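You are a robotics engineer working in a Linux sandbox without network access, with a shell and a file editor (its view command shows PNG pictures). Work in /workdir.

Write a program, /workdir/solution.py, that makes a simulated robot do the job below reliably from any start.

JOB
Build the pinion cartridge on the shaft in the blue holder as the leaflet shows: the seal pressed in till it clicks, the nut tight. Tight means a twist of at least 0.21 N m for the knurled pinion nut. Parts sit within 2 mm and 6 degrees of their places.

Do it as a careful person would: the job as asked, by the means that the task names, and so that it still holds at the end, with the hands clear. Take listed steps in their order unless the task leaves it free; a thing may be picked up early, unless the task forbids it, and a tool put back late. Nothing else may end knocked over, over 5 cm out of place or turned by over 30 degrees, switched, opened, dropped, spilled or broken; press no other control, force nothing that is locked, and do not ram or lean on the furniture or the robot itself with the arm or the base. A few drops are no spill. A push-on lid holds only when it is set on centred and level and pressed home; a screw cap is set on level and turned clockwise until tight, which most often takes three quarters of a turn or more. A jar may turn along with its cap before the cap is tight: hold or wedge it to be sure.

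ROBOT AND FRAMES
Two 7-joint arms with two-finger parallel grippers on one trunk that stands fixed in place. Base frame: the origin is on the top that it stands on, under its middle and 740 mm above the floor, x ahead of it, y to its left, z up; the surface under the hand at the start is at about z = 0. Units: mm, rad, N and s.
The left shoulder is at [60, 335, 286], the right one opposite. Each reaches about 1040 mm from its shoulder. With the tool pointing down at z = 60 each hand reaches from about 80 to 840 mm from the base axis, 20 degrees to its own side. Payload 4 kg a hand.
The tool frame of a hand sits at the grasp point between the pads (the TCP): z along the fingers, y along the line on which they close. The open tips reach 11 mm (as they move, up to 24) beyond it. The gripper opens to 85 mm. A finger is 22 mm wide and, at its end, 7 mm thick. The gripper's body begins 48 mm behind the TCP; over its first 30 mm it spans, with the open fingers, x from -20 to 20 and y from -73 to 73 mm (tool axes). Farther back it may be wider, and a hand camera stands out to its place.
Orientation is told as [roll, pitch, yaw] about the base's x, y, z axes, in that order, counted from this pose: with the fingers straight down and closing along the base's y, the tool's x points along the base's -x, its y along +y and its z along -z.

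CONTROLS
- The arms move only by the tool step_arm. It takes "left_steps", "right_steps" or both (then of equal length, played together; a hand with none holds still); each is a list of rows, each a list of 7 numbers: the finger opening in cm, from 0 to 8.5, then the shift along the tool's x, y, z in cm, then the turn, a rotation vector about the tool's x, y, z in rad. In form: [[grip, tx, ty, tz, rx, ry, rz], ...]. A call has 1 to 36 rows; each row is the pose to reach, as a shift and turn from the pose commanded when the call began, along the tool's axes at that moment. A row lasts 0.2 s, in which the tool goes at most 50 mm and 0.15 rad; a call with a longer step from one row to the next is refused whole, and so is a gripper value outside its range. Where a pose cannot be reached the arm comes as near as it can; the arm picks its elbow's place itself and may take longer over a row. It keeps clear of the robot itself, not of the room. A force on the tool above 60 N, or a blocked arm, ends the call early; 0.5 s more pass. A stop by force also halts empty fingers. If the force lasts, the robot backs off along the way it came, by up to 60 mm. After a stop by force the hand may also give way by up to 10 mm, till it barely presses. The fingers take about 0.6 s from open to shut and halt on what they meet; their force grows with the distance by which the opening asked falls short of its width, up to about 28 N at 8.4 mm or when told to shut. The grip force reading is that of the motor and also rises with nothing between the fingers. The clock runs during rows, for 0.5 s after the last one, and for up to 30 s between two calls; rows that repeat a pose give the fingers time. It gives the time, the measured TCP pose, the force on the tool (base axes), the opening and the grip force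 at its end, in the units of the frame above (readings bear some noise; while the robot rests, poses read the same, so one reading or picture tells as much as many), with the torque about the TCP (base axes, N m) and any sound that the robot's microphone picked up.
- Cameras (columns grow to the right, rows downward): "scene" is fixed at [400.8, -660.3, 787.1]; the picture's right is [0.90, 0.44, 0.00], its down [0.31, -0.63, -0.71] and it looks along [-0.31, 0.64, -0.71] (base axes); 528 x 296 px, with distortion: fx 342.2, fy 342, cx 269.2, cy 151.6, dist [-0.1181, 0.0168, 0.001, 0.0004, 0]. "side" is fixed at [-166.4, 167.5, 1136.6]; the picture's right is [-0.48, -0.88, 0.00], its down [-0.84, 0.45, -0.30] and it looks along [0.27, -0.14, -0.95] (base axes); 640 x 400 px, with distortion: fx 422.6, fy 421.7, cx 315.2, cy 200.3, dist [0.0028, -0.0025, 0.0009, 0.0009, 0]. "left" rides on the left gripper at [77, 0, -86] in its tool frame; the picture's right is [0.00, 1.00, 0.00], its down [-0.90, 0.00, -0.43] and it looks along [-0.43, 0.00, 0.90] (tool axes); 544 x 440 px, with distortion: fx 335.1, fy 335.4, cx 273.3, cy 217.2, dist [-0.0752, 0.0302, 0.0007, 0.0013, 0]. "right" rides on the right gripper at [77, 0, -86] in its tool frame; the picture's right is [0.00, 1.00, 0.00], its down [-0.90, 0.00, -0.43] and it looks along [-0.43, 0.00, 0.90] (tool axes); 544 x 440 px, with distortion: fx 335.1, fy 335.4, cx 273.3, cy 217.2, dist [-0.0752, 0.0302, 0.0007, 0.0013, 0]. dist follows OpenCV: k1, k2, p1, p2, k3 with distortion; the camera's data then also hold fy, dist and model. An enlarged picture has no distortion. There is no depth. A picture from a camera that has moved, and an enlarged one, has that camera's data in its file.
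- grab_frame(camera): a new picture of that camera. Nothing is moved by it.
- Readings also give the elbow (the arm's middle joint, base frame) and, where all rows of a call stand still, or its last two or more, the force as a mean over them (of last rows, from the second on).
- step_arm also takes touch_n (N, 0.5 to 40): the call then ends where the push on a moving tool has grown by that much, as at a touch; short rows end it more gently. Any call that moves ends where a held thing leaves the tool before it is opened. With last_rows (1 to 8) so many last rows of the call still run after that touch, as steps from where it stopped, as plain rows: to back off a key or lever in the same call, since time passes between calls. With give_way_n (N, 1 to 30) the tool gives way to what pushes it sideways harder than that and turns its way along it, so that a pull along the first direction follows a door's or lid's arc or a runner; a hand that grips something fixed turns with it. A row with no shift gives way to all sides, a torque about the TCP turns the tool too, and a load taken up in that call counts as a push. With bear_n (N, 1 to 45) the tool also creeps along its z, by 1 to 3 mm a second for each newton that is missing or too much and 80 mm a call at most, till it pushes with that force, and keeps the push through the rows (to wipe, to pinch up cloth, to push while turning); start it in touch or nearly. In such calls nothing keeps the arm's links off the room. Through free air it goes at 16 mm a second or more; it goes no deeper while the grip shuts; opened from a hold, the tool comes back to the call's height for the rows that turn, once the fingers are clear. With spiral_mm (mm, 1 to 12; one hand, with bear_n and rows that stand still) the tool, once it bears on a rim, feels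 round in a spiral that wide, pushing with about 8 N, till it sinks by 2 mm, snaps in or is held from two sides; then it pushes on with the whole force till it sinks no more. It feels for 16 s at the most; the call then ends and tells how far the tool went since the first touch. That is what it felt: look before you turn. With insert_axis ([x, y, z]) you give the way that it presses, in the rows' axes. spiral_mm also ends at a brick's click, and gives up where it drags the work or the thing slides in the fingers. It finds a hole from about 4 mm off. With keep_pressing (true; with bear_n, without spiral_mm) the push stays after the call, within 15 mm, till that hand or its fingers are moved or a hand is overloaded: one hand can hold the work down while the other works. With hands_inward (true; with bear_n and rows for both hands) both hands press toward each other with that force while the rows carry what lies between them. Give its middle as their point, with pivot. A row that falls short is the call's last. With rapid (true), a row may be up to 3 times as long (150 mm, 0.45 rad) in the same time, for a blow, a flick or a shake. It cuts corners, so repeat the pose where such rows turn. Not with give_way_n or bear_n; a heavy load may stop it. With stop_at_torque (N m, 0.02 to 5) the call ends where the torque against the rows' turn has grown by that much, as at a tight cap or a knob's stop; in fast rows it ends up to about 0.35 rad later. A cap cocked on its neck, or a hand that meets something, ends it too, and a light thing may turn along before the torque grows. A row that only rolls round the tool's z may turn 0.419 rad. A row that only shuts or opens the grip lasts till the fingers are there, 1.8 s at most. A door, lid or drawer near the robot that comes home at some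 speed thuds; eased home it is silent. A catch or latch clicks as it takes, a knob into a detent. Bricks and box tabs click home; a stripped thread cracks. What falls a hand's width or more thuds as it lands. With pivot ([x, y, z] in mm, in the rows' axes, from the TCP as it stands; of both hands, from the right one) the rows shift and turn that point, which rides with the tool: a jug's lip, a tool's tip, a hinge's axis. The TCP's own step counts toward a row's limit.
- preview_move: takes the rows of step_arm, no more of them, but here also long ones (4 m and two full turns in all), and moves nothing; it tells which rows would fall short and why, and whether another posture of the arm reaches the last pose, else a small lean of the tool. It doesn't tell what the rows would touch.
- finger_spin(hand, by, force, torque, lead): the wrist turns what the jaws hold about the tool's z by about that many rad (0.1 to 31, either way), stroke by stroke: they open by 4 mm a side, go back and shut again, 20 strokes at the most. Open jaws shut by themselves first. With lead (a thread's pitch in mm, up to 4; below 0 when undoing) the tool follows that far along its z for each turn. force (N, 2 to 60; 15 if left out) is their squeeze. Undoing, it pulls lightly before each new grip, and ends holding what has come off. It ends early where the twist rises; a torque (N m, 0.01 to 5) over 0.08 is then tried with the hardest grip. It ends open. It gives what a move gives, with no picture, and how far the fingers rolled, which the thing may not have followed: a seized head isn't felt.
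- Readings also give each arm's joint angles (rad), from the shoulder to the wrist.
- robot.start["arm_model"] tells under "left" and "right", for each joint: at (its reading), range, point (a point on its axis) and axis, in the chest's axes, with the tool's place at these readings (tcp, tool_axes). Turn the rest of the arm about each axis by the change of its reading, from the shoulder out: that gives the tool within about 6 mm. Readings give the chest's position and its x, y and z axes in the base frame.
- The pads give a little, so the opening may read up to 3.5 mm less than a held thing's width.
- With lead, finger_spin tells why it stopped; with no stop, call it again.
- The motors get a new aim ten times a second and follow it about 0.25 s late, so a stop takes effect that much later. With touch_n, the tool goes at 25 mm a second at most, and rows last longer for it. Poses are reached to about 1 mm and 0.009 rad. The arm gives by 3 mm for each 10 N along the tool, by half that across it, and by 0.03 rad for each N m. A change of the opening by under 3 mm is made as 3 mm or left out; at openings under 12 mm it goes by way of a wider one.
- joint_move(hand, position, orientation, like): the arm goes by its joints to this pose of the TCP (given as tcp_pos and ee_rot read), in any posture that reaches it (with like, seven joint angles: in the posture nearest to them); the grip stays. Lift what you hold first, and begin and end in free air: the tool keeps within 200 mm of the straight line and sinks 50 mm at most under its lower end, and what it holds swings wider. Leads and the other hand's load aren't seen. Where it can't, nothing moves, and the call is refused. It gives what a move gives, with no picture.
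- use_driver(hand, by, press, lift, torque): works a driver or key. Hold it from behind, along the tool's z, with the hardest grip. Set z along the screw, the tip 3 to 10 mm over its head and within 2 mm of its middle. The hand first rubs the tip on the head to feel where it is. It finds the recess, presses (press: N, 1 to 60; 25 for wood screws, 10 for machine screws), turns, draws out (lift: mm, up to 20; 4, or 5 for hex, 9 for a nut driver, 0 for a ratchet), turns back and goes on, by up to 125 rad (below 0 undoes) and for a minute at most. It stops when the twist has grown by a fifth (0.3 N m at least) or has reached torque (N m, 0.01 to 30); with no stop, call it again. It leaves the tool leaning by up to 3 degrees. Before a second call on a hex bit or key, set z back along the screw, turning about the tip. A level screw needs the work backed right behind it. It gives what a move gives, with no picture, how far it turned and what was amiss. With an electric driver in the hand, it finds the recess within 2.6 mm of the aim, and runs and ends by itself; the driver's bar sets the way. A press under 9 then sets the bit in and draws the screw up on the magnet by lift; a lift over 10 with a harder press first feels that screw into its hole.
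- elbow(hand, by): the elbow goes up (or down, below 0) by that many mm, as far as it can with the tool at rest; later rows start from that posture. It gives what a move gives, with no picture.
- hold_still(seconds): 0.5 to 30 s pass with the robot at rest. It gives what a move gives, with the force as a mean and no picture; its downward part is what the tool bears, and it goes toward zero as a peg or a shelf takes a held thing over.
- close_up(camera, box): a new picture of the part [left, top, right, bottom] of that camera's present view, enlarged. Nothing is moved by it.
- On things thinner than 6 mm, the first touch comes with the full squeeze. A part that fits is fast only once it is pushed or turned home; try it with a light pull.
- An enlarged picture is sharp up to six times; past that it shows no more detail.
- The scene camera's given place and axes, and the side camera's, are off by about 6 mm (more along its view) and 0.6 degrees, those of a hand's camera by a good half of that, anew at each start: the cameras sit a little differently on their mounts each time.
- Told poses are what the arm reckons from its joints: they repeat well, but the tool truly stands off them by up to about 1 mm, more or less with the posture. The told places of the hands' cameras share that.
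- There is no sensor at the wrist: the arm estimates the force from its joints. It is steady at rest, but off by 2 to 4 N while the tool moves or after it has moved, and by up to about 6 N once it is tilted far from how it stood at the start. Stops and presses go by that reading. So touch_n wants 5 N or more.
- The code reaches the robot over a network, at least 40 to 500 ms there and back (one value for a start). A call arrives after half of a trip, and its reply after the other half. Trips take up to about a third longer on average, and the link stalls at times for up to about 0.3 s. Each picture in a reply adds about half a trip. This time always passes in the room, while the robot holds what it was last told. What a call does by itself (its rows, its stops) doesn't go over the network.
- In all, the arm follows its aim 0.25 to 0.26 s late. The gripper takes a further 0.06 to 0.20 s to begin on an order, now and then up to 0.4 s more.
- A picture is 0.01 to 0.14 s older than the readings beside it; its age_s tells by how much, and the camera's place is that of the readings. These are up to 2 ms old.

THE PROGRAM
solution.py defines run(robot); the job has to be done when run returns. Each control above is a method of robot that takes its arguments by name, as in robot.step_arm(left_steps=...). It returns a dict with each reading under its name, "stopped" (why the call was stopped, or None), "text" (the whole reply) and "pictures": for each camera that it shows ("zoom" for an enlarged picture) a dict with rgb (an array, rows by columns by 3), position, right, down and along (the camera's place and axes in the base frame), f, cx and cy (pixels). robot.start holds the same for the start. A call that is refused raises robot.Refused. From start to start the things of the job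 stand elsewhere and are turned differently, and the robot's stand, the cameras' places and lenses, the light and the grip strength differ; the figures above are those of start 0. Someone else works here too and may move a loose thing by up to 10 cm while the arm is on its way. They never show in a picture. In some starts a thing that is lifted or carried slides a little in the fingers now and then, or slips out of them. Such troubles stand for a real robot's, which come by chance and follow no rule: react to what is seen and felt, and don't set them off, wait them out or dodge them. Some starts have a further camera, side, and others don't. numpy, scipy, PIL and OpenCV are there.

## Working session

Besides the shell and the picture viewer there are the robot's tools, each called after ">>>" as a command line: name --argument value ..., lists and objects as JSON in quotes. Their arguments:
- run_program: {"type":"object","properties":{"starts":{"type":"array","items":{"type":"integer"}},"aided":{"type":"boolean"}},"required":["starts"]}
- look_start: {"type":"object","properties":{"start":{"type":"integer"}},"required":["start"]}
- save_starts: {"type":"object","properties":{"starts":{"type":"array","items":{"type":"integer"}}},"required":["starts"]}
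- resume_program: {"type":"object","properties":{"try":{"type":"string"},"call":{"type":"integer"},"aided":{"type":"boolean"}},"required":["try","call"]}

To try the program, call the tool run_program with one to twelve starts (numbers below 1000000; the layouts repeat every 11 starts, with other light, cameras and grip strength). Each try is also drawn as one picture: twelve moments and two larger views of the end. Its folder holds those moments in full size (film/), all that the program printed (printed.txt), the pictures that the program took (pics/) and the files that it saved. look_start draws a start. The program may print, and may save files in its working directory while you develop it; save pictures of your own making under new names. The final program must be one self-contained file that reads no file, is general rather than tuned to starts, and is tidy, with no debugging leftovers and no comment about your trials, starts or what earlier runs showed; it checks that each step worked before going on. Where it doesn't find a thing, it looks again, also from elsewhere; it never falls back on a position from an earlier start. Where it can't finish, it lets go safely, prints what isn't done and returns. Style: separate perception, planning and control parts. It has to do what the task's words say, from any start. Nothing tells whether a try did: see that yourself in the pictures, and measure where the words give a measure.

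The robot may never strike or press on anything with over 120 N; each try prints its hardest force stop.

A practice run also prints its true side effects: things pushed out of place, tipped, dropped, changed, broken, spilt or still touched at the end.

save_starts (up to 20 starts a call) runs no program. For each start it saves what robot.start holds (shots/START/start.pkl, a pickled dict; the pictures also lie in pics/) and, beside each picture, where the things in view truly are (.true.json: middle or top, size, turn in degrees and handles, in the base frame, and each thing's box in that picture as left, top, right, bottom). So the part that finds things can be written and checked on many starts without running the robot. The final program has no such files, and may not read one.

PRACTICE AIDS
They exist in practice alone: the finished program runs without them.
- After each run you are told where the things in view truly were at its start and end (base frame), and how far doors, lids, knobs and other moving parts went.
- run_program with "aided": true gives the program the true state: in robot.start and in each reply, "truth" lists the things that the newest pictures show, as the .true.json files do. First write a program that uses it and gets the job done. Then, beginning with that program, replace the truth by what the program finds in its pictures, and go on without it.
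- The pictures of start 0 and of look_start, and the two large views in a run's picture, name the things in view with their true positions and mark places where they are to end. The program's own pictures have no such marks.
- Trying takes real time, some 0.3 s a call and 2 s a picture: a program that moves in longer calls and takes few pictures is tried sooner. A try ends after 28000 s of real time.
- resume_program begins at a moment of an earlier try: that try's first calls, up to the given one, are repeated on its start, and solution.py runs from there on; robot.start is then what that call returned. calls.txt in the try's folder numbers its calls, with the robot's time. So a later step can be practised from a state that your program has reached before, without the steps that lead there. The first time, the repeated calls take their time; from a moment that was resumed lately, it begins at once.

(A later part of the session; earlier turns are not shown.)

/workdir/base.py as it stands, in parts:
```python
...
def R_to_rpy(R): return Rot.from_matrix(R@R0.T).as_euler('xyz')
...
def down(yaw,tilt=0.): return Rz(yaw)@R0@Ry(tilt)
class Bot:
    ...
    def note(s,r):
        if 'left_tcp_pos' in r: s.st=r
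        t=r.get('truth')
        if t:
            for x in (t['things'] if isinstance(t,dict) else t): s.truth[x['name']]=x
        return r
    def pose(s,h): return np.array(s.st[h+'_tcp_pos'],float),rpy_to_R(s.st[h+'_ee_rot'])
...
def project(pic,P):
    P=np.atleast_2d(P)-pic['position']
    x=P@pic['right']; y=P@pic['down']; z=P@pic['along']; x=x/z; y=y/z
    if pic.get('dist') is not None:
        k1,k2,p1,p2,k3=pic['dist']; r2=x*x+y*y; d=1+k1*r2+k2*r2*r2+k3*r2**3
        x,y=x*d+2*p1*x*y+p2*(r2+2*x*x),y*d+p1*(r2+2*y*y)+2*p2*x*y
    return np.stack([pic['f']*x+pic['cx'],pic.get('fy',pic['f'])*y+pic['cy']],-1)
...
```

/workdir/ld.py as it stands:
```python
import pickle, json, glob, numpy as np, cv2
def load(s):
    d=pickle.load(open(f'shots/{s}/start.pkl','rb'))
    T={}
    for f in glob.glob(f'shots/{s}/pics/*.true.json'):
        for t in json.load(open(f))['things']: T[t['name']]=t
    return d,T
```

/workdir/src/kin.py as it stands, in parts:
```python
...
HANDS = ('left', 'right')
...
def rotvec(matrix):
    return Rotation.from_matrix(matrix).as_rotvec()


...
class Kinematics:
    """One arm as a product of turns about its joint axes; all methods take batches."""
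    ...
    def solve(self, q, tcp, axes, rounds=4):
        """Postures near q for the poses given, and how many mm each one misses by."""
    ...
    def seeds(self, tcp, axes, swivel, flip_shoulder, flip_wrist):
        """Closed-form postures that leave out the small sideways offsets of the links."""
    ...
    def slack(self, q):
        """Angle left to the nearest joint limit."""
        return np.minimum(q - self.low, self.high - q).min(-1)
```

>>> run_program --starts '[0]' --aided true

```text
start 0: the program ran to its end; ended at 102 s after 48 calls; force stops 0; side effects: none; picture: runs/007_start0/film.png
truly, at the start (base frame, mm): brass depth shim middle [57.0, 237.0, 16.0], turned -101.0 degrees; large bearing cone middle [201.0, 56.0, 8.0], turned -56.0 degrees; large bearing cup middle [142.0, 145.0, 7.0], turned -68.0 degrees; black spacer sleeve middle [163.0, 240.0, 11.0], turned -126.0 degrees; red bearing cage middle [319.0, 92.0, 30.0], turned -87.0 degrees; small bearing cup middle [164.0, -121.0, 6.0], turned -93.0 degrees; small bearing cone middle [151.0, -262.0, 8.0], turned -102.0 degrees; black oil slinger middle [45.0, 176.0, 16.0], turned -101.0 degrees; splined drive flange middle [255.0, -227.0, 13.0], turned -62.0 degrees; pinion washer middle [33.0, 119.0, 17.0], turned -101.0 degrees; green oil seal middle [90.0, -81.0, 6.0], turned -75.0 degrees; knurled pinion nut middle [158.0, -329.0, 8.0], turned -62.0 degrees; pinion leaflet middle [514.0, -67.0, 133.0], turned -84.0 degrees; pinion shaft middle [180.0, -30.0, 70.0], turned -90.0 degrees; white tray middle [305.0, 585.0, 13.0], turned -90.0 degrees
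truly, at the end (base frame, mm): brass depth shim middle [57.0, 237.0, 16.0], turned -101.0 degrees; large bearing cone middle [201.0, 56.0, 8.0], turned -56.0 degrees; large bearing cup middle [142.0, 145.0, 7.0], turned -68.0 degrees; black spacer sleeve middle [163.0, 240.0, 11.0], turned -126.0 degrees; red bearing cage middle [319.0, 92.0, 30.0], turned -87.0 degrees; small bearing cup middle [164.0, -121.0, 6.0], turned -93.0 degrees; small bearing cone middle [151.0, -262.0, 8.0], turned -102.0 degrees; black oil slinger middle [45.0, 176.0, 16.0], turned -101.0 degrees; splined drive flange middle [255.0, -227.0, 13.0], turned -62.0 degrees; pinion washer middle [33.0, 119.0, 17.0], turned -101.0 degrees; green oil seal middle [90.0, -81.0, 6.0], turned -75.0 degrees; knurled pinion nut middle [158.0, -329.0, 8.0], turned -62.0 degrees; pinion shaft middle [180.0, -30.0, 70.0], turned -90.0 degrees; pinion leaflet middle [514.0, -67.0, 133.0], turned -84.0 degrees; white tray middle [305.0, 585.0, 13.0], turned -90.0 degrees; shim board middle [45.0, 176.0, 8.0], turned -101.0 degrees
34, 0.63, 1.475, 2.873] None
pic 1.3
  want [368.   -3.4 171.7] [ 0.55  0.68  0.    1.46 -0.4   1.36 -0.73] 10.9
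 right 63.4 [368.5, -3.2, 171.2] [0.002, -0.52, 2.803] F [-0.9, -1.2, -1.8] M [0.14, -0.04, -0.15] w 85.1 0.1 q [0.548, 0.688, 0.009, 1.459, -0.407, 1.363, -0.721] None
pic 1.4
  want [142.  147.5 179.1] [ 1.55  0.72  0.25  1.26 -0.11  1.44 -2.89] 5.6
 right 70.5 [142.0, 147.3, 179.1] [0.004, 0.27, 1.569] F [-1.0, 0.6, 0.1] M [-0.14, -0.27, -0.06] w 85.1 0.2 q [1.559, 0.724, 0.26, 1.265, -0.115, 1.436, -2.882] None
pic 1.2
no posture right [141.85886059 -32.23801569 170.65010112]
refused it found no way there; nothing moved
  want [162.9  62.8 174.7] [ 1.16  0.19 -0.    2.33 -0.95  0.24 -1.85] 3.7
 right 74.8 [162.4, 62.7, 174.3] [-0.002, -0.515, 1.573] F [-2.2, -0.5, -1.6] M [0.19, -0.35, -0.1] w 85.1 0.0 q [1.114, 0.188, -0.059, 2.334, -0.923, 0.23, -1.871] None
pic 0.8
refused it found no way there; nothing moved
  want [187.7 117.3 179.7] [ 0.96  0.46  0.    1.85 -0.69  0.88 -1.24] 2.2
 right 77.7 [188.1, 117.8, 179.5] [0.0, -0.517, 2.403] F [-1.8, -2.0, -0.9] M [0.21, -0.19, -0.17] w 85.1 0.2 q [0.949, 0.468, -0.012, 1.847, -0.679, 0.881, -1.243] None
pic 1.2
refused it found no way there; nothing moved
  want [175.7  56.3 179.7] [ 0.89  0.36  0.    2.03 -0.71  0.85 -1.13] 1.3
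 right 79.1 [175.7, 55.8, 179.7] [-0.002, -0.517, 2.402] F [-1.3, 0.1, 0.1] M [-0.05, -0.19, -0.05] w 85.1 0.0 q [0.869, 0.365, -0.023, 2.03, -0.705, 0.848, -1.126] None
pic 0.9
  want [ 33.  121.5 189.1] [ 1.92  0.67  0.53  1.39 -0.29  1.43 -2.94] 4.6
 right 85.2 [32.9, 121.2, 189.3] [0.005, 0.268, 1.573] F [-2.1, 0.0, 1.7] M [-0.04, -0.48, -0.03] w 85.1 0.1 q [1.908, 0.67, 0.511, 1.395, -0.284, 1.428, -2.939] None
pic 1.2
  want [163.7  -0.7 180.7] [ 0.81  0.27  0.    2.18 -0.72  0.85 -1.02] 5.8
 right 91.6 [163.5, -0.2, 181.0] [-0.002, -0.514, 2.396] F [-0.8, -0.1, -1.4] M [-0.05, 0.03, 0.04] w 85.1 0.1 q [0.812, 0.265, 0.005, 2.18, -0.717, 0.845, -1.026] None
pic 1.2
  want [319.   94.5 202.1] [ 1.1   0.71  0.    1.2   0.12  1.47 -2.69] 4.6
 right 97.2 [319.0, 95.0, 202.1] [-0.002, 0.27, 1.569] F [-3.1, -0.5, 0.4] M [-0.06, -0.47, -0.11] w 85.1 0.1 q [1.121, 0.707, 0.045, 1.206, 0.098, 1.47, -2.677] None
pic 1.2
  want [318.9 -85.2 193.7] [ 0.34  0.17  0.    2.26 -0.81  0.7  -1.28] 3.7
 right 102.1 [319.1, -84.8, 193.2] [-0.003, -0.517, 1.572] F [-0.4, -0.7, 0.0] M [0.05, -0.09, -0.02] w 85.1 0.1 q [0.335, 0.166, -0.005, 2.267, -0.812, 0.693, -1.276] None
pic 0.9
```

```bash
cd /workdir; R=$(ls -d runs/* | tail -1); ls $R; grep -E "refused|no post" $R/printed.txt
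```

```text
calls.txt
film
film.png
geo1.pkl
pics
printed.txt
solution.py
no posture left [179.89202825 105.58721349 139.86646805]
no posture left [163.83929127  80.81249687 186.85794238]
refused it found no way there; nothing moved
no posture left [ 158.00064492 -329.80986658  189.95520069]
no posture right [141.85886059 -32.23801569 170.65010112]
refused it found no way there; nothing moved
refused it found no way there; nothing moved
refused it found no way there; nothing moved
```

```bash
cd /workdir; cat > mont.py <<'E'
import cv2, numpy as np
def mont(ims,cols,out='m.png',size=None,labels=None,bgr=False):
    t=[]
    for i,im in enumerate(ims):
        im=np.ascontiguousarray(im if bgr else im[:,:,::-1])
        if size: im=cv2.resize(im,size,interpolation=cv2.INTER_AREA)
        if labels: cv2.putText(im,str(labels[i]),(3,14),0,.45,(0,255,255),1)
        t.append(im)
    while len(t)%cols: t.append(t[0]*0)
    cv2.imwrite(out,np.vstack([np.hstack(t[i:i+cols]) for i in range(0,len(t),cols)]))
E
python3 -c "
import pickle; from mont import *
o=pickle.load(open('runs/007_start0/geo1.pkl','rb'))
print(list(o))
mont([v['rgb'][::-1,::-1] for v in o.values()],5,size=(400,325),labels=list(o))
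"
```

```text
[('shafttop', 75), ('shaftmid', 75), ('shaftlow', 75), ('shaftabove', 10), ('small bearing cup', 10), ('green oil seal', 10), ('green oil seal', 55), ('splined drive flange', 10), ('splined drive flange', 55), ('small bearing cone', 55), ('knurled pinion nut', 55), ('large bearing cone', 10), ('large bearing cone', 55), ('large bearing cup', 10), ('black spacer sleeve', 55), ('brass depth shim', 55), ('black oil slinger', 55), ('pinion washer', 10), ('pinion washer', 55), ('red bearing cage', 10), ('red bearing cage', 55)]
```

View /workdir/m.png

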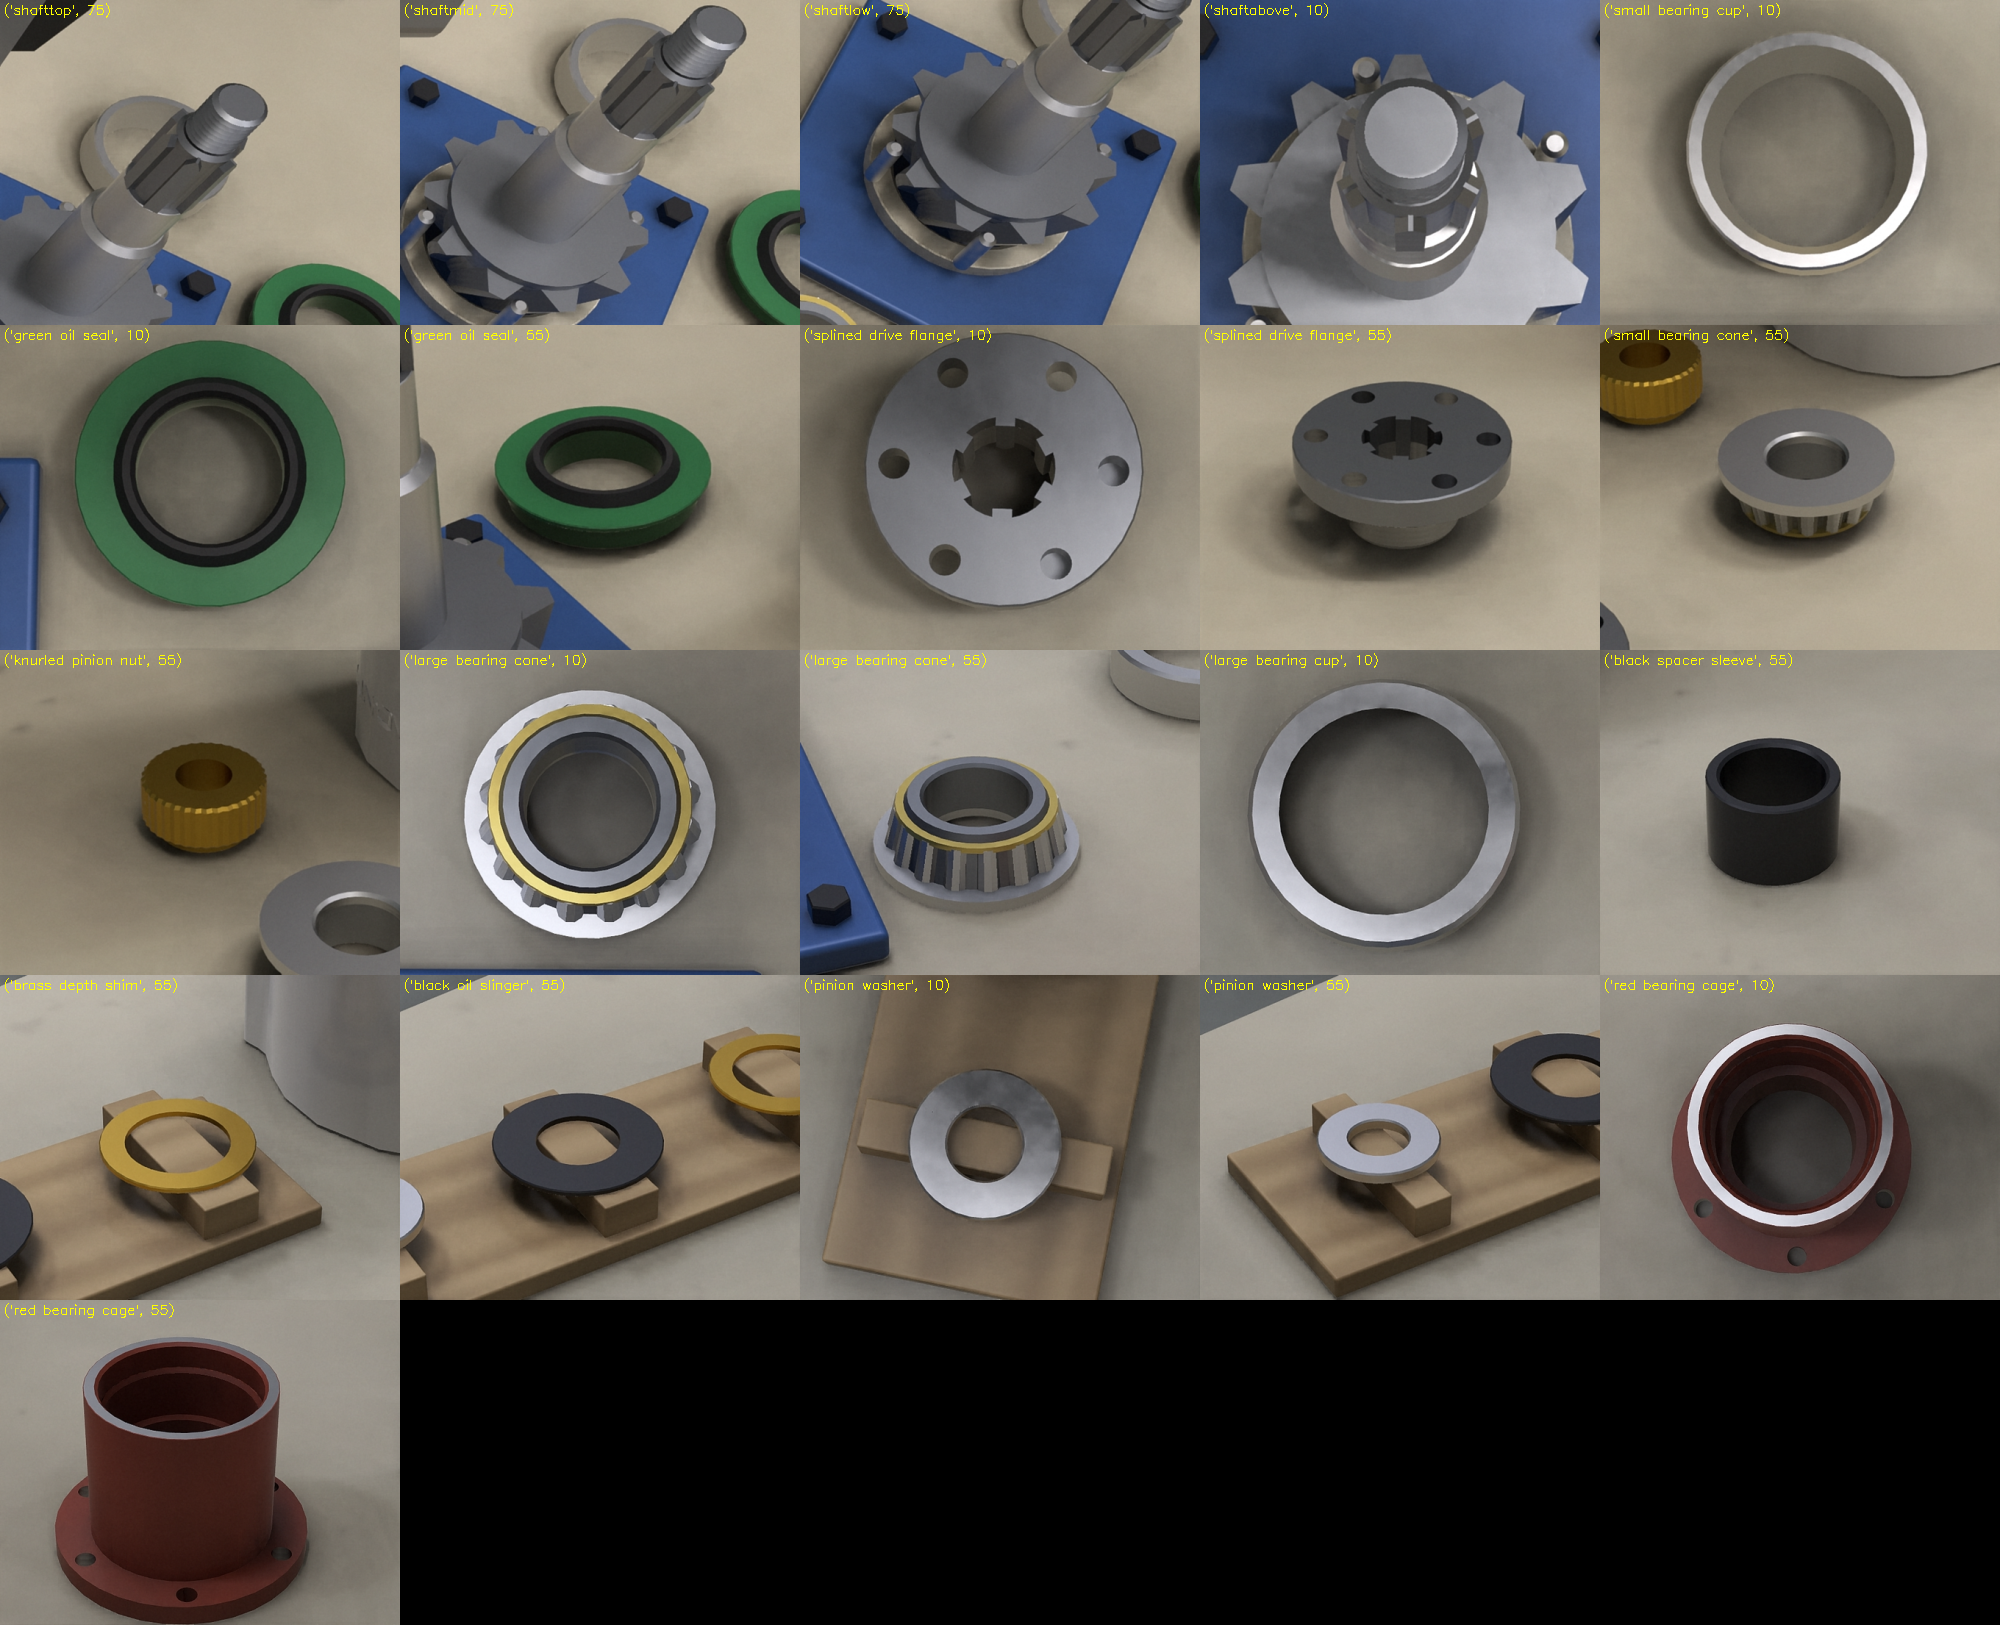

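```bash
cd /workdir; cat > lathe.py <<'E'
import pickle, sys; from mont import *; from ld import *; from base import *
from scipy import ndimage as ndi
def lathe(pic,c,rs,zs,n=180):
    im=cv2.GaussianBlur(pic['rgb'].astype(np.float32),(0,0),.9); im=np.sqrt(im+5)
    gx=cv2.Sobel(im,cv2.CV_32F,1,0)/8; gy=cv2.Sobel(im,cv2.CV_32F,0,1)/8
    a=np.linspace(0,2*np.pi,n,endpoint=False)
    out=np.zeros((len(zs),len(rs)))
    for i,z in enumerate(zs):
        P=np.stack([c[0]+rs[:,None]*np.cos(a),c[1]+rs[:,None]*np.sin(a),np.full((len(rs),n),z)],-1)
        uv=project(pic,P.reshape(-1,3)).reshape(len(rs),n,2).astype(np.float32)
        t=np.roll(uv,-1,1)-np.roll(uv,1,1); t/=np.linalg.norm(t,axis=2,keepdims=True)
        X=cv2.remap(gx,uv[...,0],uv[...,1],cv2.INTER_LINEAR); Y=cv2.remap(gy,uv[...,0],uv[...,1],cv2.INTER_LINEAR)
        gn=np.linalg.norm(X*t[...,1:]-Y*t[...,:1],axis=2); gt=np.linalg.norm(X*t[...,:1]+Y*t[...,1:],axis=2)
        e=np.clip(gn-3*gt,0,None); out[i]=(e/(e+.12)).mean(1)
    return out
def measure(pic,c,rmax,z0,z1,k=14):
    c=np.array(c[:2],float); v=c-pic['position'][:2]; v/=np.linalg.norm(v); s=np.array([-v[1],v[0]])
    rs=np.arange(4,rmax,.25); zs=np.arange(z0,z1,.5)
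    for st,n in((.5,7),(.125,3)):
        ds=np.arange(-n,n+1)*st; sc=[(lathe(pic,c+s*d,rs,zs,90)**4).sum() for d in ds]; c=c+s*ds[np.argmax(sc)]
    rs=np.arange(4,rmax,.1); zs=np.arange(z0,z1,.1); L=lathe(pic,c,rs,zs)
    pk=np.argwhere((L==ndi.maximum_filter(L,(9,7)))); pk=sorted(pk,key=lambda p:-L[p[0],p[1]])[:k]
    return c,[(round(rs[j],1),round(zs[i],1),round(L[i,j],2)) for i,j in pk]
if __name__=='__main__':
    o=pickle.load(open('runs/007_start0/geo1.pkl','rb')); d,T=load(0)
    for (n,ov),pic in o.items():
        if n.startswith('shaft'):
            if n=='shaftlow': continue
            c,pk=measure(pic,(180,-30),18,25,138,22)
        else:
            t=T[n]; c,pk=measure(pic,t['centre'],t['size'][0]/2+2,t['foot_top_z'][0]-6,t['foot_top_z'][1]+6,9)
        print(n,ov,c.round(1),' '.join('(%.1f,%.1f|%.2f)'%p for p in sorted(pk,key=lambda p:-p[1])))
E
python3 lathe.py
```

```text
shafttop 75 [181.6 -30.4] (7.9,137.9|0.28) (5.8,137.9|0.28) (7.0,137.9|0.26) (4.0,136.4|0.25) (8.0,128.0|0.45) (6.3,126.8|0.50) (6.9,126.5|0.46) (5.8,126.2|0.45) (6.2,125.9|0.44) (8.1,125.4|0.48) (4.2,124.6|0.30) (4.6,124.3|0.30) (6.7,123.8|0.27) (5.2,122.2|0.24) (10.0,103.5|0.41) (4.5,97.4|0.23) (9.9,85.6|0.39) (10.5,85.5|0.43) (8.9,83.6|0.36) (12.3,83.3|0.44) (11.1,81.5|0.29) (12.5,48.3|0.25)
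shaftmid 75 [181.6 -30.4] (5.8,137.9|0.32) (7.1,137.9|0.29) (7.8,137.9|0.29) (4.0,136.4|0.24) (8.0,127.9|0.45) (6.3,126.7|0.49) (7.0,126.5|0.48) (6.0,125.7|0.42) (8.1,125.4|0.49) (5.0,125.3|0.37) (4.4,124.7|0.31) (7.2,124.3|0.33) (4.7,124.2|0.31) (6.0,122.9|0.26) (10.0,103.4|0.39) (10.5,85.5|0.43) (9.5,84.5|0.37) (8.9,83.5|0.37) (12.3,83.1|0.47) (10.9,81.2|0.29) (9.6,79.7|0.23) (12.5,48.2|0.25)
shaftabove 10 [179.9 -30. ] (6.6,136.6|0.42) (7.7,136.6|0.32) (6.0,132.2|0.31) (9.4,116.6|0.32) (9.3,115.3|0.30) (9.2,113.7|0.31) (9.1,112.8|0.30) (9.9,107.2|0.30) (9.7,105.2|0.37) (9.6,104.2|0.36) (9.5,102.9|0.35) (9.3,101.1|0.35) (9.7,98.7|0.37) (9.1,98.5|0.36) (9.6,97.5|0.36) (9.1,97.1|0.35) (11.4,96.2|0.52) (9.4,94.6|0.32) (9.2,93.5|0.31) (8.8,90.5|0.30) (8.8,89.3|0.32) (8.7,87.6|0.30)
small bearing cup 10 [ 165.2 -121. ] (22.8,17.9|0.46) (21.0,17.9|0.33) (23.7,14.4|0.34) (22.5,14.4|0.32) (22.5,13.4|0.32) (19.6,10.0|0.33) (19.8,8.7|0.33) (20.5,5.7|0.36) (20.2,2.3|0.31)
green oil seal 10 [ 89.6 -81. ] (17.3,18.9|0.51) (15.9,18.9|0.41) (15.1,18.9|0.36) (13.3,18.4|0.37) (12.5,17.6|0.35) (17.0,17.5|0.50) (13.0,17.3|0.35) (16.8,15.4|0.52) (12.8,15.3|0.37)
green oil seal 55 [ 90.5 -81.4] (17.2,18.1|0.62) (18.0,17.4|0.80) (16.4,17.4|0.79) (17.3,16.6|0.62) (15.3,16.1|0.61) (14.4,15.4|0.62) (15.1,14.9|0.60) (20.1,14.7|0.80) (27.9,14.1|0.88)
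splined drive flange 10 [ 255.2 -227. ] (8.0,30.9|0.28) (25.6,29.6|0.29) (25.5,28.1|0.27) (25.5,27.3|0.27) (25.4,26.2|0.26) (24.5,23.6|0.22) (25.2,23.5|0.22) (25.0,21.9|0.22) (24.2,19.1|0.22)
splined drive flange 55 [ 255.4 -227. ] (9.5,30.9|0.37) (10.5,30.1|0.51) (8.2,30.1|0.38) (28.0,29.5|0.84) (27.8,22.3|0.33) (14.9,6.2|0.39) (14.6,5.7|0.39) (11.2,2.7|0.35) (10.5,2.1|0.34)
small bearing cone 55 [ 151.3 -262.2] (11.2,19.5|0.80) (22.7,19.4|0.76) (10.2,18.6|0.87) (24.4,18.0|0.39) (8.8,17.5|0.45) (22.7,16.5|0.36) (17.3,5.9|0.40) (13.2,2.6|0.32) (5.0,-3.5|0.34)
knurled pinion nut 55 [ 158.6 -329.3] (7.3,20.5|0.83) (14.9,20.5|0.60) (16.1,19.6|0.57) (15.7,8.9|0.37) (17.5,6.8|0.36) (16.8,6.3|0.36) (15.6,5.3|0.38) (14.6,4.3|0.35) (10.1,3.1|0.34)
large bearing cone 10 [198.1  56. ] (16.1,21.6|0.90) (16.0,19.7|0.95) (13.1,19.5|0.95) (12.3,18.9|0.69) (16.9,18.0|0.96) (18.8,17.3|0.88) (16.9,16.0|0.91) (12.0,9.3|0.68) (24.2,7.5|0.94)
large bearing cone 55 [199.7  52.3] (14.7,14.9|0.55) (15.0,14.1|0.55) (12.0,14.1|0.44) (16.8,14.1|0.40) (14.4,13.1|0.58) (18.7,13.1|0.55) (17.5,12.0|0.54) (15.7,11.8|0.55) (16.9,11.0|0.51)
large bearing cup 10 [138.4 145. ] (19.2,10.2|0.54) (25.2,8.9|0.63) (25.1,6.3|0.89) (20.0,6.1|0.95) (25.2,5.8|0.89) (26.1,5.2|0.69) (26.0,2.2|0.63) (19.8,1.5|0.47) (26.9,-1.4|0.44)
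black spacer sleeve 55 [159.1 240. ] (16.6,22.3|0.27) (10.0,21.3|0.26) (12.5,21.2|0.36) (16.9,21.2|0.27) (16.0,20.9|0.30) (9.8,20.7|0.26) (11.5,19.7|0.26) (16.9,0.6|0.26) (18.2,-0.0|0.26)
brass depth shim 55 [ 54.4 234.1] (15.4,16.8|0.41) (20.4,15.4|0.39) (10.6,15.2|0.48) (13.3,14.8|0.30) (9.6,13.4|0.32) (16.2,13.2|0.44) (16.0,12.5|0.47) (8.7,12.4|0.31) (7.2,11.2|0.36)
black oil slinger 55 [ 42.4 173.1] (15.0,19.1|0.34) (22.6,16.3|0.39) (7.8,16.1|0.36) (8.1,15.1|0.36) (9.9,15.1|0.36) (15.8,11.8|0.35) (16.3,11.5|0.36) (15.0,11.1|0.38) (15.6,10.8|0.40)
pinion washer 10 [ 29.5 119. ] (16.3,23.2|0.27) (9.0,19.4|0.25) (5.6,18.8|0.23) (15.6,17.1|0.37) (6.6,14.9|0.46) (7.1,10.7|0.48) (6.0,10.5|0.24) (14.9,9.9|0.82) (7.8,9.0|0.83)
pinion washer 55 [ 30.4 116.1] (10.9,19.3|0.35) (15.8,17.3|0.40) (6.1,16.7|0.42) (13.2,16.5|0.34) (16.8,15.7|0.43) (5.1,15.4|0.48) (11.4,14.3|0.41) (12.9,12.7|0.32) (9.2,12.6|0.37)
red bearing cage 10 [315.4  92.1] (26.3,52.0|0.97) (29.6,51.5|0.95) (25.4,50.6|0.79) (26.2,47.3|0.81) (25.7,40.0|0.69) (24.0,25.6|0.76) (24.1,25.1|0.76) (41.3,-0.3|0.73) (41.3,-1.2|0.73)
red bearing cage 55 [315.1  92. ] (22.2,59.3|0.36) (27.8,58.0|0.51) (27.9,57.4|0.52) (26.9,56.9|0.64) (23.6,56.9|0.43) (18.6,52.6|0.43) (17.0,51.4|0.40) (20.4,51.3|0.46) (18.7,50.2|0.42)
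```

```bash
cd /workdir; cat > t4.py <<'E'
from lathe import *
o=pickle.load(open('runs/007_start0/geo1.pkl','rb')); d,T=load(0)
def fit(pic,c,R,z):
    # find axis so that ring (R,z') fits; then re-centre with ring at known z
    c=np.array(c[:2],float); best=None
    for st,n in((1.,9),(.25,4),(.06,4)):
        g=[c+st*np.array([i,j]) for i in range(-n,n+1) for j in range(-n,n+1)]
        rs=np.arange(R-.7,R+.71,.1 if st<1 else .2)
        sc=[lathe(pic,x,rs,[z],60).max() for x in g]; c=g[np.argmax(sc)]
    return c
import lathe as L
_cache={}
def lathe(pic,c,rs,zs,n=180):
    k=id(pic)
    if k not in _cache:
        im=cv2.GaussianBlur(pic['rgb'].astype(np.float32),(0,0),1.0); im=np.sqrt(im+5)
        _cache[k]=cv2.Sobel(im,cv2.CV_32F,1,0)/8,cv2.Sobel(im,cv2.CV_32F,0,1)/8
    gx,gy=_cache[k]; a=np.linspace(0,2*np.pi,n,endpoint=False); out=np.zeros((len(zs),len(rs)))
    for i,z in enumerate(zs):
        P=np.stack([c[0]+rs[:,None]*np.cos(a),c[1]+rs[:,None]*np.sin(a),np.full((len(rs),n),z)],-1)
        uv=project(pic,P.reshape(-1,3)).reshape(len(rs),n,2).astype(np.float32)
        t=np.roll(uv,-1,1)-np.roll(uv,1,1); t/=np.linalg.norm(t,axis=2,keepdims=True)
        X=cv2.remap(gx,uv[...,0],uv[...,1],cv2.INTER_LINEAR); Y=cv2.remap(gy,uv[...,0],uv[...,1],cv2.INTER_LINEAR)
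        gn=np.linalg.norm(X*t[...,1:]-Y*t[...,:1],axis=2); gt=np.linalg.norm(X*t[...,:1]+Y*t[...,1:],axis=2)
        e=np.clip(gn-3*gt,0,None); out[i]=(e/(e+.12)).mean(1)
    return out
REF={'small bearing cup':(22.5,12),'green oil seal':(28,10),'splined drive flange':(28,25),'small bearing cone':(22.5,15),'knurled pinion nut':(7.3,16),'large bearing cone':(16,16),'large bearing cup':(25,13),'black spacer sleeve':(16.5,22),'brass depth shim':(19,16),'black oil slinger':(21,17),'pinion washer':(15,18),'red bearing cage':(29,59),'shafttop':(7,132),'shaftabove':(6.8,132)}
if __name__=='__main__':
  ims=[];lab=[]
  for (n,ov),pic in o.items():
    if n not in REF: continue
    t=T.get(n,T['pinion shaft']); R,z=REF[n]; c=fit(pic,t['centre'],R,z)
    rs=np.arange(4,min(t['size'][0]/2+2,44 if n in T else 15),.1); zs=np.arange(t['foot_top_z'][0]-3 if n in T else 45,t['foot_top_z'][1]+4,.1 if ov>20 else .25); M=lathe(pic,c,rs,zs)
    pk=np.argwhere((M==ndi.maximum_filter(M,(9,7)))); pk=sorted(pk,key=lambda p:-M[p[0],p[1]])[:10 if n in T else 16]
    pk=[(rs[j],zs[i],M[i,j]) for i,j in pk if M[i,j]>.36]
    print(n,ov,c.round(1),' '.join('(%.1f,%.1f|%.2f)'%p for p in sorted(pk,key=lambda p:-p[1])))
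E
python3 t4.py
```

```text
shafttop 75 [179.6 -38.1] (5.7,133.1|0.70) (6.9,132.0|0.82) (8.3,120.5|0.43) (7.5,120.5|0.39) (6.6,119.4|0.51) (7.2,119.2|0.47) (6.3,118.3|0.45) (8.3,117.9|0.47) (10.2,95.4|0.40) (10.2,77.2|0.37) (10.7,76.8|0.41) (12.7,74.7|0.43)
shaftabove 10 [179.8 -33.1] (6.0,135.8|0.49) (5.7,133.0|0.92) (6.9,132.0|0.61) (6.5,129.0|0.48) (7.8,127.8|0.36) (7.4,125.0|0.44) (7.2,120.8|0.42) (12.5,76.2|0.49)
small bearing cup 10 [ 165.4 -124. ] (21.9,15.8|0.59) (24.4,15.8|0.49) (22.2,12.0|0.59) (24.8,11.8|0.51) (24.0,3.0|0.50)
green oil seal 10 [ 89.2 -85.1] (18.5,16.8|0.59) (16.5,13.5|0.87) (18.2,13.5|0.85) (15.5,11.2|0.90) (20.1,10.5|0.93) (28.3,10.0|0.85) (15.9,8.5|0.80) (19.9,6.8|0.63) (15.1,6.2|0.66) (15.4,4.2|0.70)
green oil seal 55 [ 86.8 -86.3] (18.3,13.2|0.79) (16.8,13.2|0.79) (17.6,12.5|0.62) (15.6,12.0|0.61) (14.6,11.3|0.62) (15.4,10.7|0.61) (20.5,10.6|0.81) (28.5,9.9|0.88) (19.6,9.3|0.54) (18.4,8.3|0.50)
splined drive flange 10 [ 255.1 -231.1] (9.3,28.8|0.38) (28.1,24.8|0.84) (8.6,24.5|0.40) (10.6,23.8|0.56) (28.1,23.2|0.82)
splined drive flange 55 [ 255.4 -234. ] (8.4,25.6|0.37) (10.7,25.4|0.50) (28.7,25.0|0.84) (15.2,1.2|0.38) (14.9,0.6|0.38)
small bearing cone 55 [ 147.4 -267.6] (11.4,15.1|0.80) (23.2,15.0|0.75) (10.4,14.1|0.85) (9.1,13.0|0.45) (17.7,1.2|0.40)
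knurled pinion nut 55 [ 155.7 -335.3] (7.4,16.0|0.83) (15.3,16.0|0.60) (16.3,15.1|0.58) (16.1,4.3|0.37) (16.5,0.7|0.37) (16.1,0.4|0.37)
large bearing cone 10 [198.1  56.7] (13.3,15.8|0.95) (16.3,15.8|0.94) (12.5,15.2|0.69) (17.1,14.5|0.95) (19.1,13.5|0.87) (13.0,12.5|0.67) (18.4,6.2|0.62) (12.2,5.2|0.67) (24.6,3.5|0.94) (16.1,2.5|0.56)
large bearing cone 55 [201.4  49.9] (14.7,17.4|0.56) (13.3,16.0|0.90) (16.1,16.0|0.86) (12.5,15.3|0.86) (18.1,15.2|0.66) (14.9,14.8|0.57) (17.3,14.7|0.73) (18.9,14.2|0.83) (14.0,14.2|0.56) (16.8,13.8|0.65)
large bearing cup 10 [138.4 143.8] (19.5,13.0|0.95) (24.5,13.0|0.88) (25.5,12.0|0.68) (25.4,9.0|0.64) (26.2,5.8|0.44) (18.9,4.5|0.39) (18.6,1.2|0.39) (18.4,-0.5|0.39) (23.3,-3.0|0.37)
black spacer sleeve 55 [155.6 238.7] (14.4,23.4|0.66) (11.5,22.5|0.39) (13.4,22.4|0.79) (15.9,22.0|0.85) (12.5,21.6|0.91) (15.0,21.3|0.49) (14.1,20.4|0.58) (16.3,1.8|0.49) (15.4,0.5|0.51)
brass depth shim 55 [ 53.7 231.6] (15.4,18.4|0.39) (9.9,17.9|0.39) (11.2,17.4|0.37) (9.5,17.3|0.36) (12.7,16.0|0.89) (18.3,16.0|0.85) (15.8,13.6|0.46) (15.3,13.2|0.48) (16.3,13.2|0.47) (15.6,12.7|0.48)
black oil slinger 55 [ 42.3 170.1] (9.3,17.9|0.52) (20.4,17.0|0.87) (10.2,16.9|0.87) (9.6,16.3|0.79) (7.6,15.1|0.39) (15.7,12.8|0.37) (14.7,12.0|0.38)
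pinion washer 10 [ 29.6 117.6] (14.5,18.2|0.82) (7.6,16.5|0.85) (7.5,15.2|0.85)
pinion washer 55 [ 30.1 113.9] (10.9,20.6|0.37) (7.7,18.0|0.92) (14.3,18.0|0.90) (5.9,16.6|0.53) (15.9,16.6|0.49) (14.7,15.4|0.36) (11.2,14.9|0.44) (12.9,13.8|0.38) (9.3,13.4|0.39)
red bearing cage 10 [315.4  90.7] (25.5,59.5|0.96) (28.7,59.0|0.95) (24.6,58.0|0.78) (25.5,54.5|0.83) (24.8,50.5|0.67) (28.3,48.5|0.62) (24.9,47.8|0.69) (28.1,45.5|0.61) (23.3,33.5|0.76) (40.1,7.8|0.73)
red bearing cage 55 [312.4  89.6] (26.9,60.3|0.60) (25.5,59.0|0.93) (28.8,59.0|0.86) (24.5,58.0|0.90) (27.4,57.6|0.67) (26.0,56.7|0.67) (20.9,53.1|0.46) (19.1,51.9|0.45) (40.0,8.1|0.56) (40.6,2.1|0.46)
```

```bash
cd /workdir; cat > t2.py <<'E'
from ld import *; from base import *
tiles=[]
for s,c in ((1,'side'),(7,'side'),(4,'scene'),(0,'side')):
    d,T=load(s); p=d['pictures'][c]; im=p['rgb'][:,:,::-1].copy(); k=1.5 if c=='side' else 1.82
    im=cv2.resize(im,None,fx=k,fy=k); im=cv2.copyMakeBorder(im,0,700,0,100,0)[:600,:960].copy()
    def line(P,col): cv2.polylines(im,[(project(p,np.array(P,float))*k).round().astype(np.int32)],False,col,1)
    for z in range(100,1001,100):
        x=-(z-100)*.16; line([[x-20,0,z],[x+20,0,z]],(0,0,255)); line([[x,-20,z],[x,20,z]],(0,255,0))
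    S={1:(180,-430,1),7:(170,-20,-1),4:(180,-330,1),0:(180,-30,1)}[s]
    for dy in (400,500,600): line([[S[0]+dx,S[1]-S[2]*dy,0] for dx in range(-300,401,50)],(255,0,255))
    for dx in (300,400,500): line([[S[0]+S[2]*dx,S[1]+dy,0] for dy in range(-500,901,50)],(255,255,0))
    tiles.append(im)
cv2.imwrite('m.png',np.vstack([np.hstack(tiles[:2]),np.hstack(tiles[2:])]))
E
python3 t2.py
cat src/kin.py base.py > solution.py; cat >> solution.py <<'E'
def best_q(k,p,Q,qnow,sw=0):
    g=np.array([(sw,a,c) for a in(0,1) for c in (0,1)]); N=len(g)
    P=np.tile(p,(N,1)); A=np.tile(Q,(N,1,1))
    q,e=k.solve(k.seeds(P,A,g[:,0],g[:,1],g[:,2]),P,A)
    cost=np.abs(q-qnow).sum(1)*.2+100*((e>1)|(k.slack(q)<.08))
    return q[cost.argmin()],cost.min()
def run(robot):
    b=Bot(robot); f=open('log.txt','w')
    K={h:Kinematics(robot.start['arm_model'][h],robot.start['chest position']) for h in HANDS}
    h='right'; cmd={}
    def log(tag):
        r=b.st; p,Q=b.pose(h)
        print(tag,r['time_s'],'err',(p-cmd['p']).round(1),(rotvec(Q@cmd['Q'].T)*1000).round(0),'z',p[2],'F',r[h+'_ft_force'],'Mz',r[h+'_moment'][2],'w',r[h+'_gripper_width'],'q',np.round(r[h+'_joint angles'],2),r['stopped'],file=f,flush=True)
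    def jm(p,Q,sw=0):
        p=np.array(p,float); q,c=best_q(K[h],p,Q,np.array(b.st[h+'_joint angles']),sw)
        b.note(robot.joint_move(hand=h,position=list(p),orientation=list(R_to_rpy(Q)),like=list(q))); cmd.update(p=p,Q=Q); log('jm %s'%q.round(2))
    def rel(d,n=1,g=8.5,**k):
        d=np.array(d,float); t=cmd['Q'].T@d/10
        b.note(robot.step_arm(right_steps=[[g,*(t*i/n),0,0,0] for i in range(1,n+1)],**k)); cmd['p']=cmd['p']+d; log('rel %s'%d)
    jm([300,-60,220],down(1.57))
    b.note(robot.hold_still(seconds=1)); log('hold')
    for d in ([.3,0,0],[.3,0,0],[.3,0,0],[-.3,0,0],[-.3,0,0],[0,.3,0],[0,.3,0],[0,-.3,0],[0,0,-20],[0,0,-20],[0,0,-20],[0,0,20],[30,0,0],[0,30,0],[-30,0,0]): rel(d)
    b.note(robot.hold_still(seconds=1)); log('hold')
    jm([300,-60,220],down(1.57),.6)
    rel([0,0,-100],5); rel([0,0,100],5); rel([0,0,-100],5); rel([0,0,-80],4)
    for w in (8.5,7,6,5,4,3,2,0):
        rel([0,0,0],4,w)
        rel([0,0,-40],20,w,touch_n=6); print(b.st['text'] if w==8.5 else '',file=f)
        b.note(robot.hold_still(seconds=.5)); log('hold')
        rel([0,0,20],2,w); cmd['p']=b.pose(h)[0]
E
```

```text
(no output)
```

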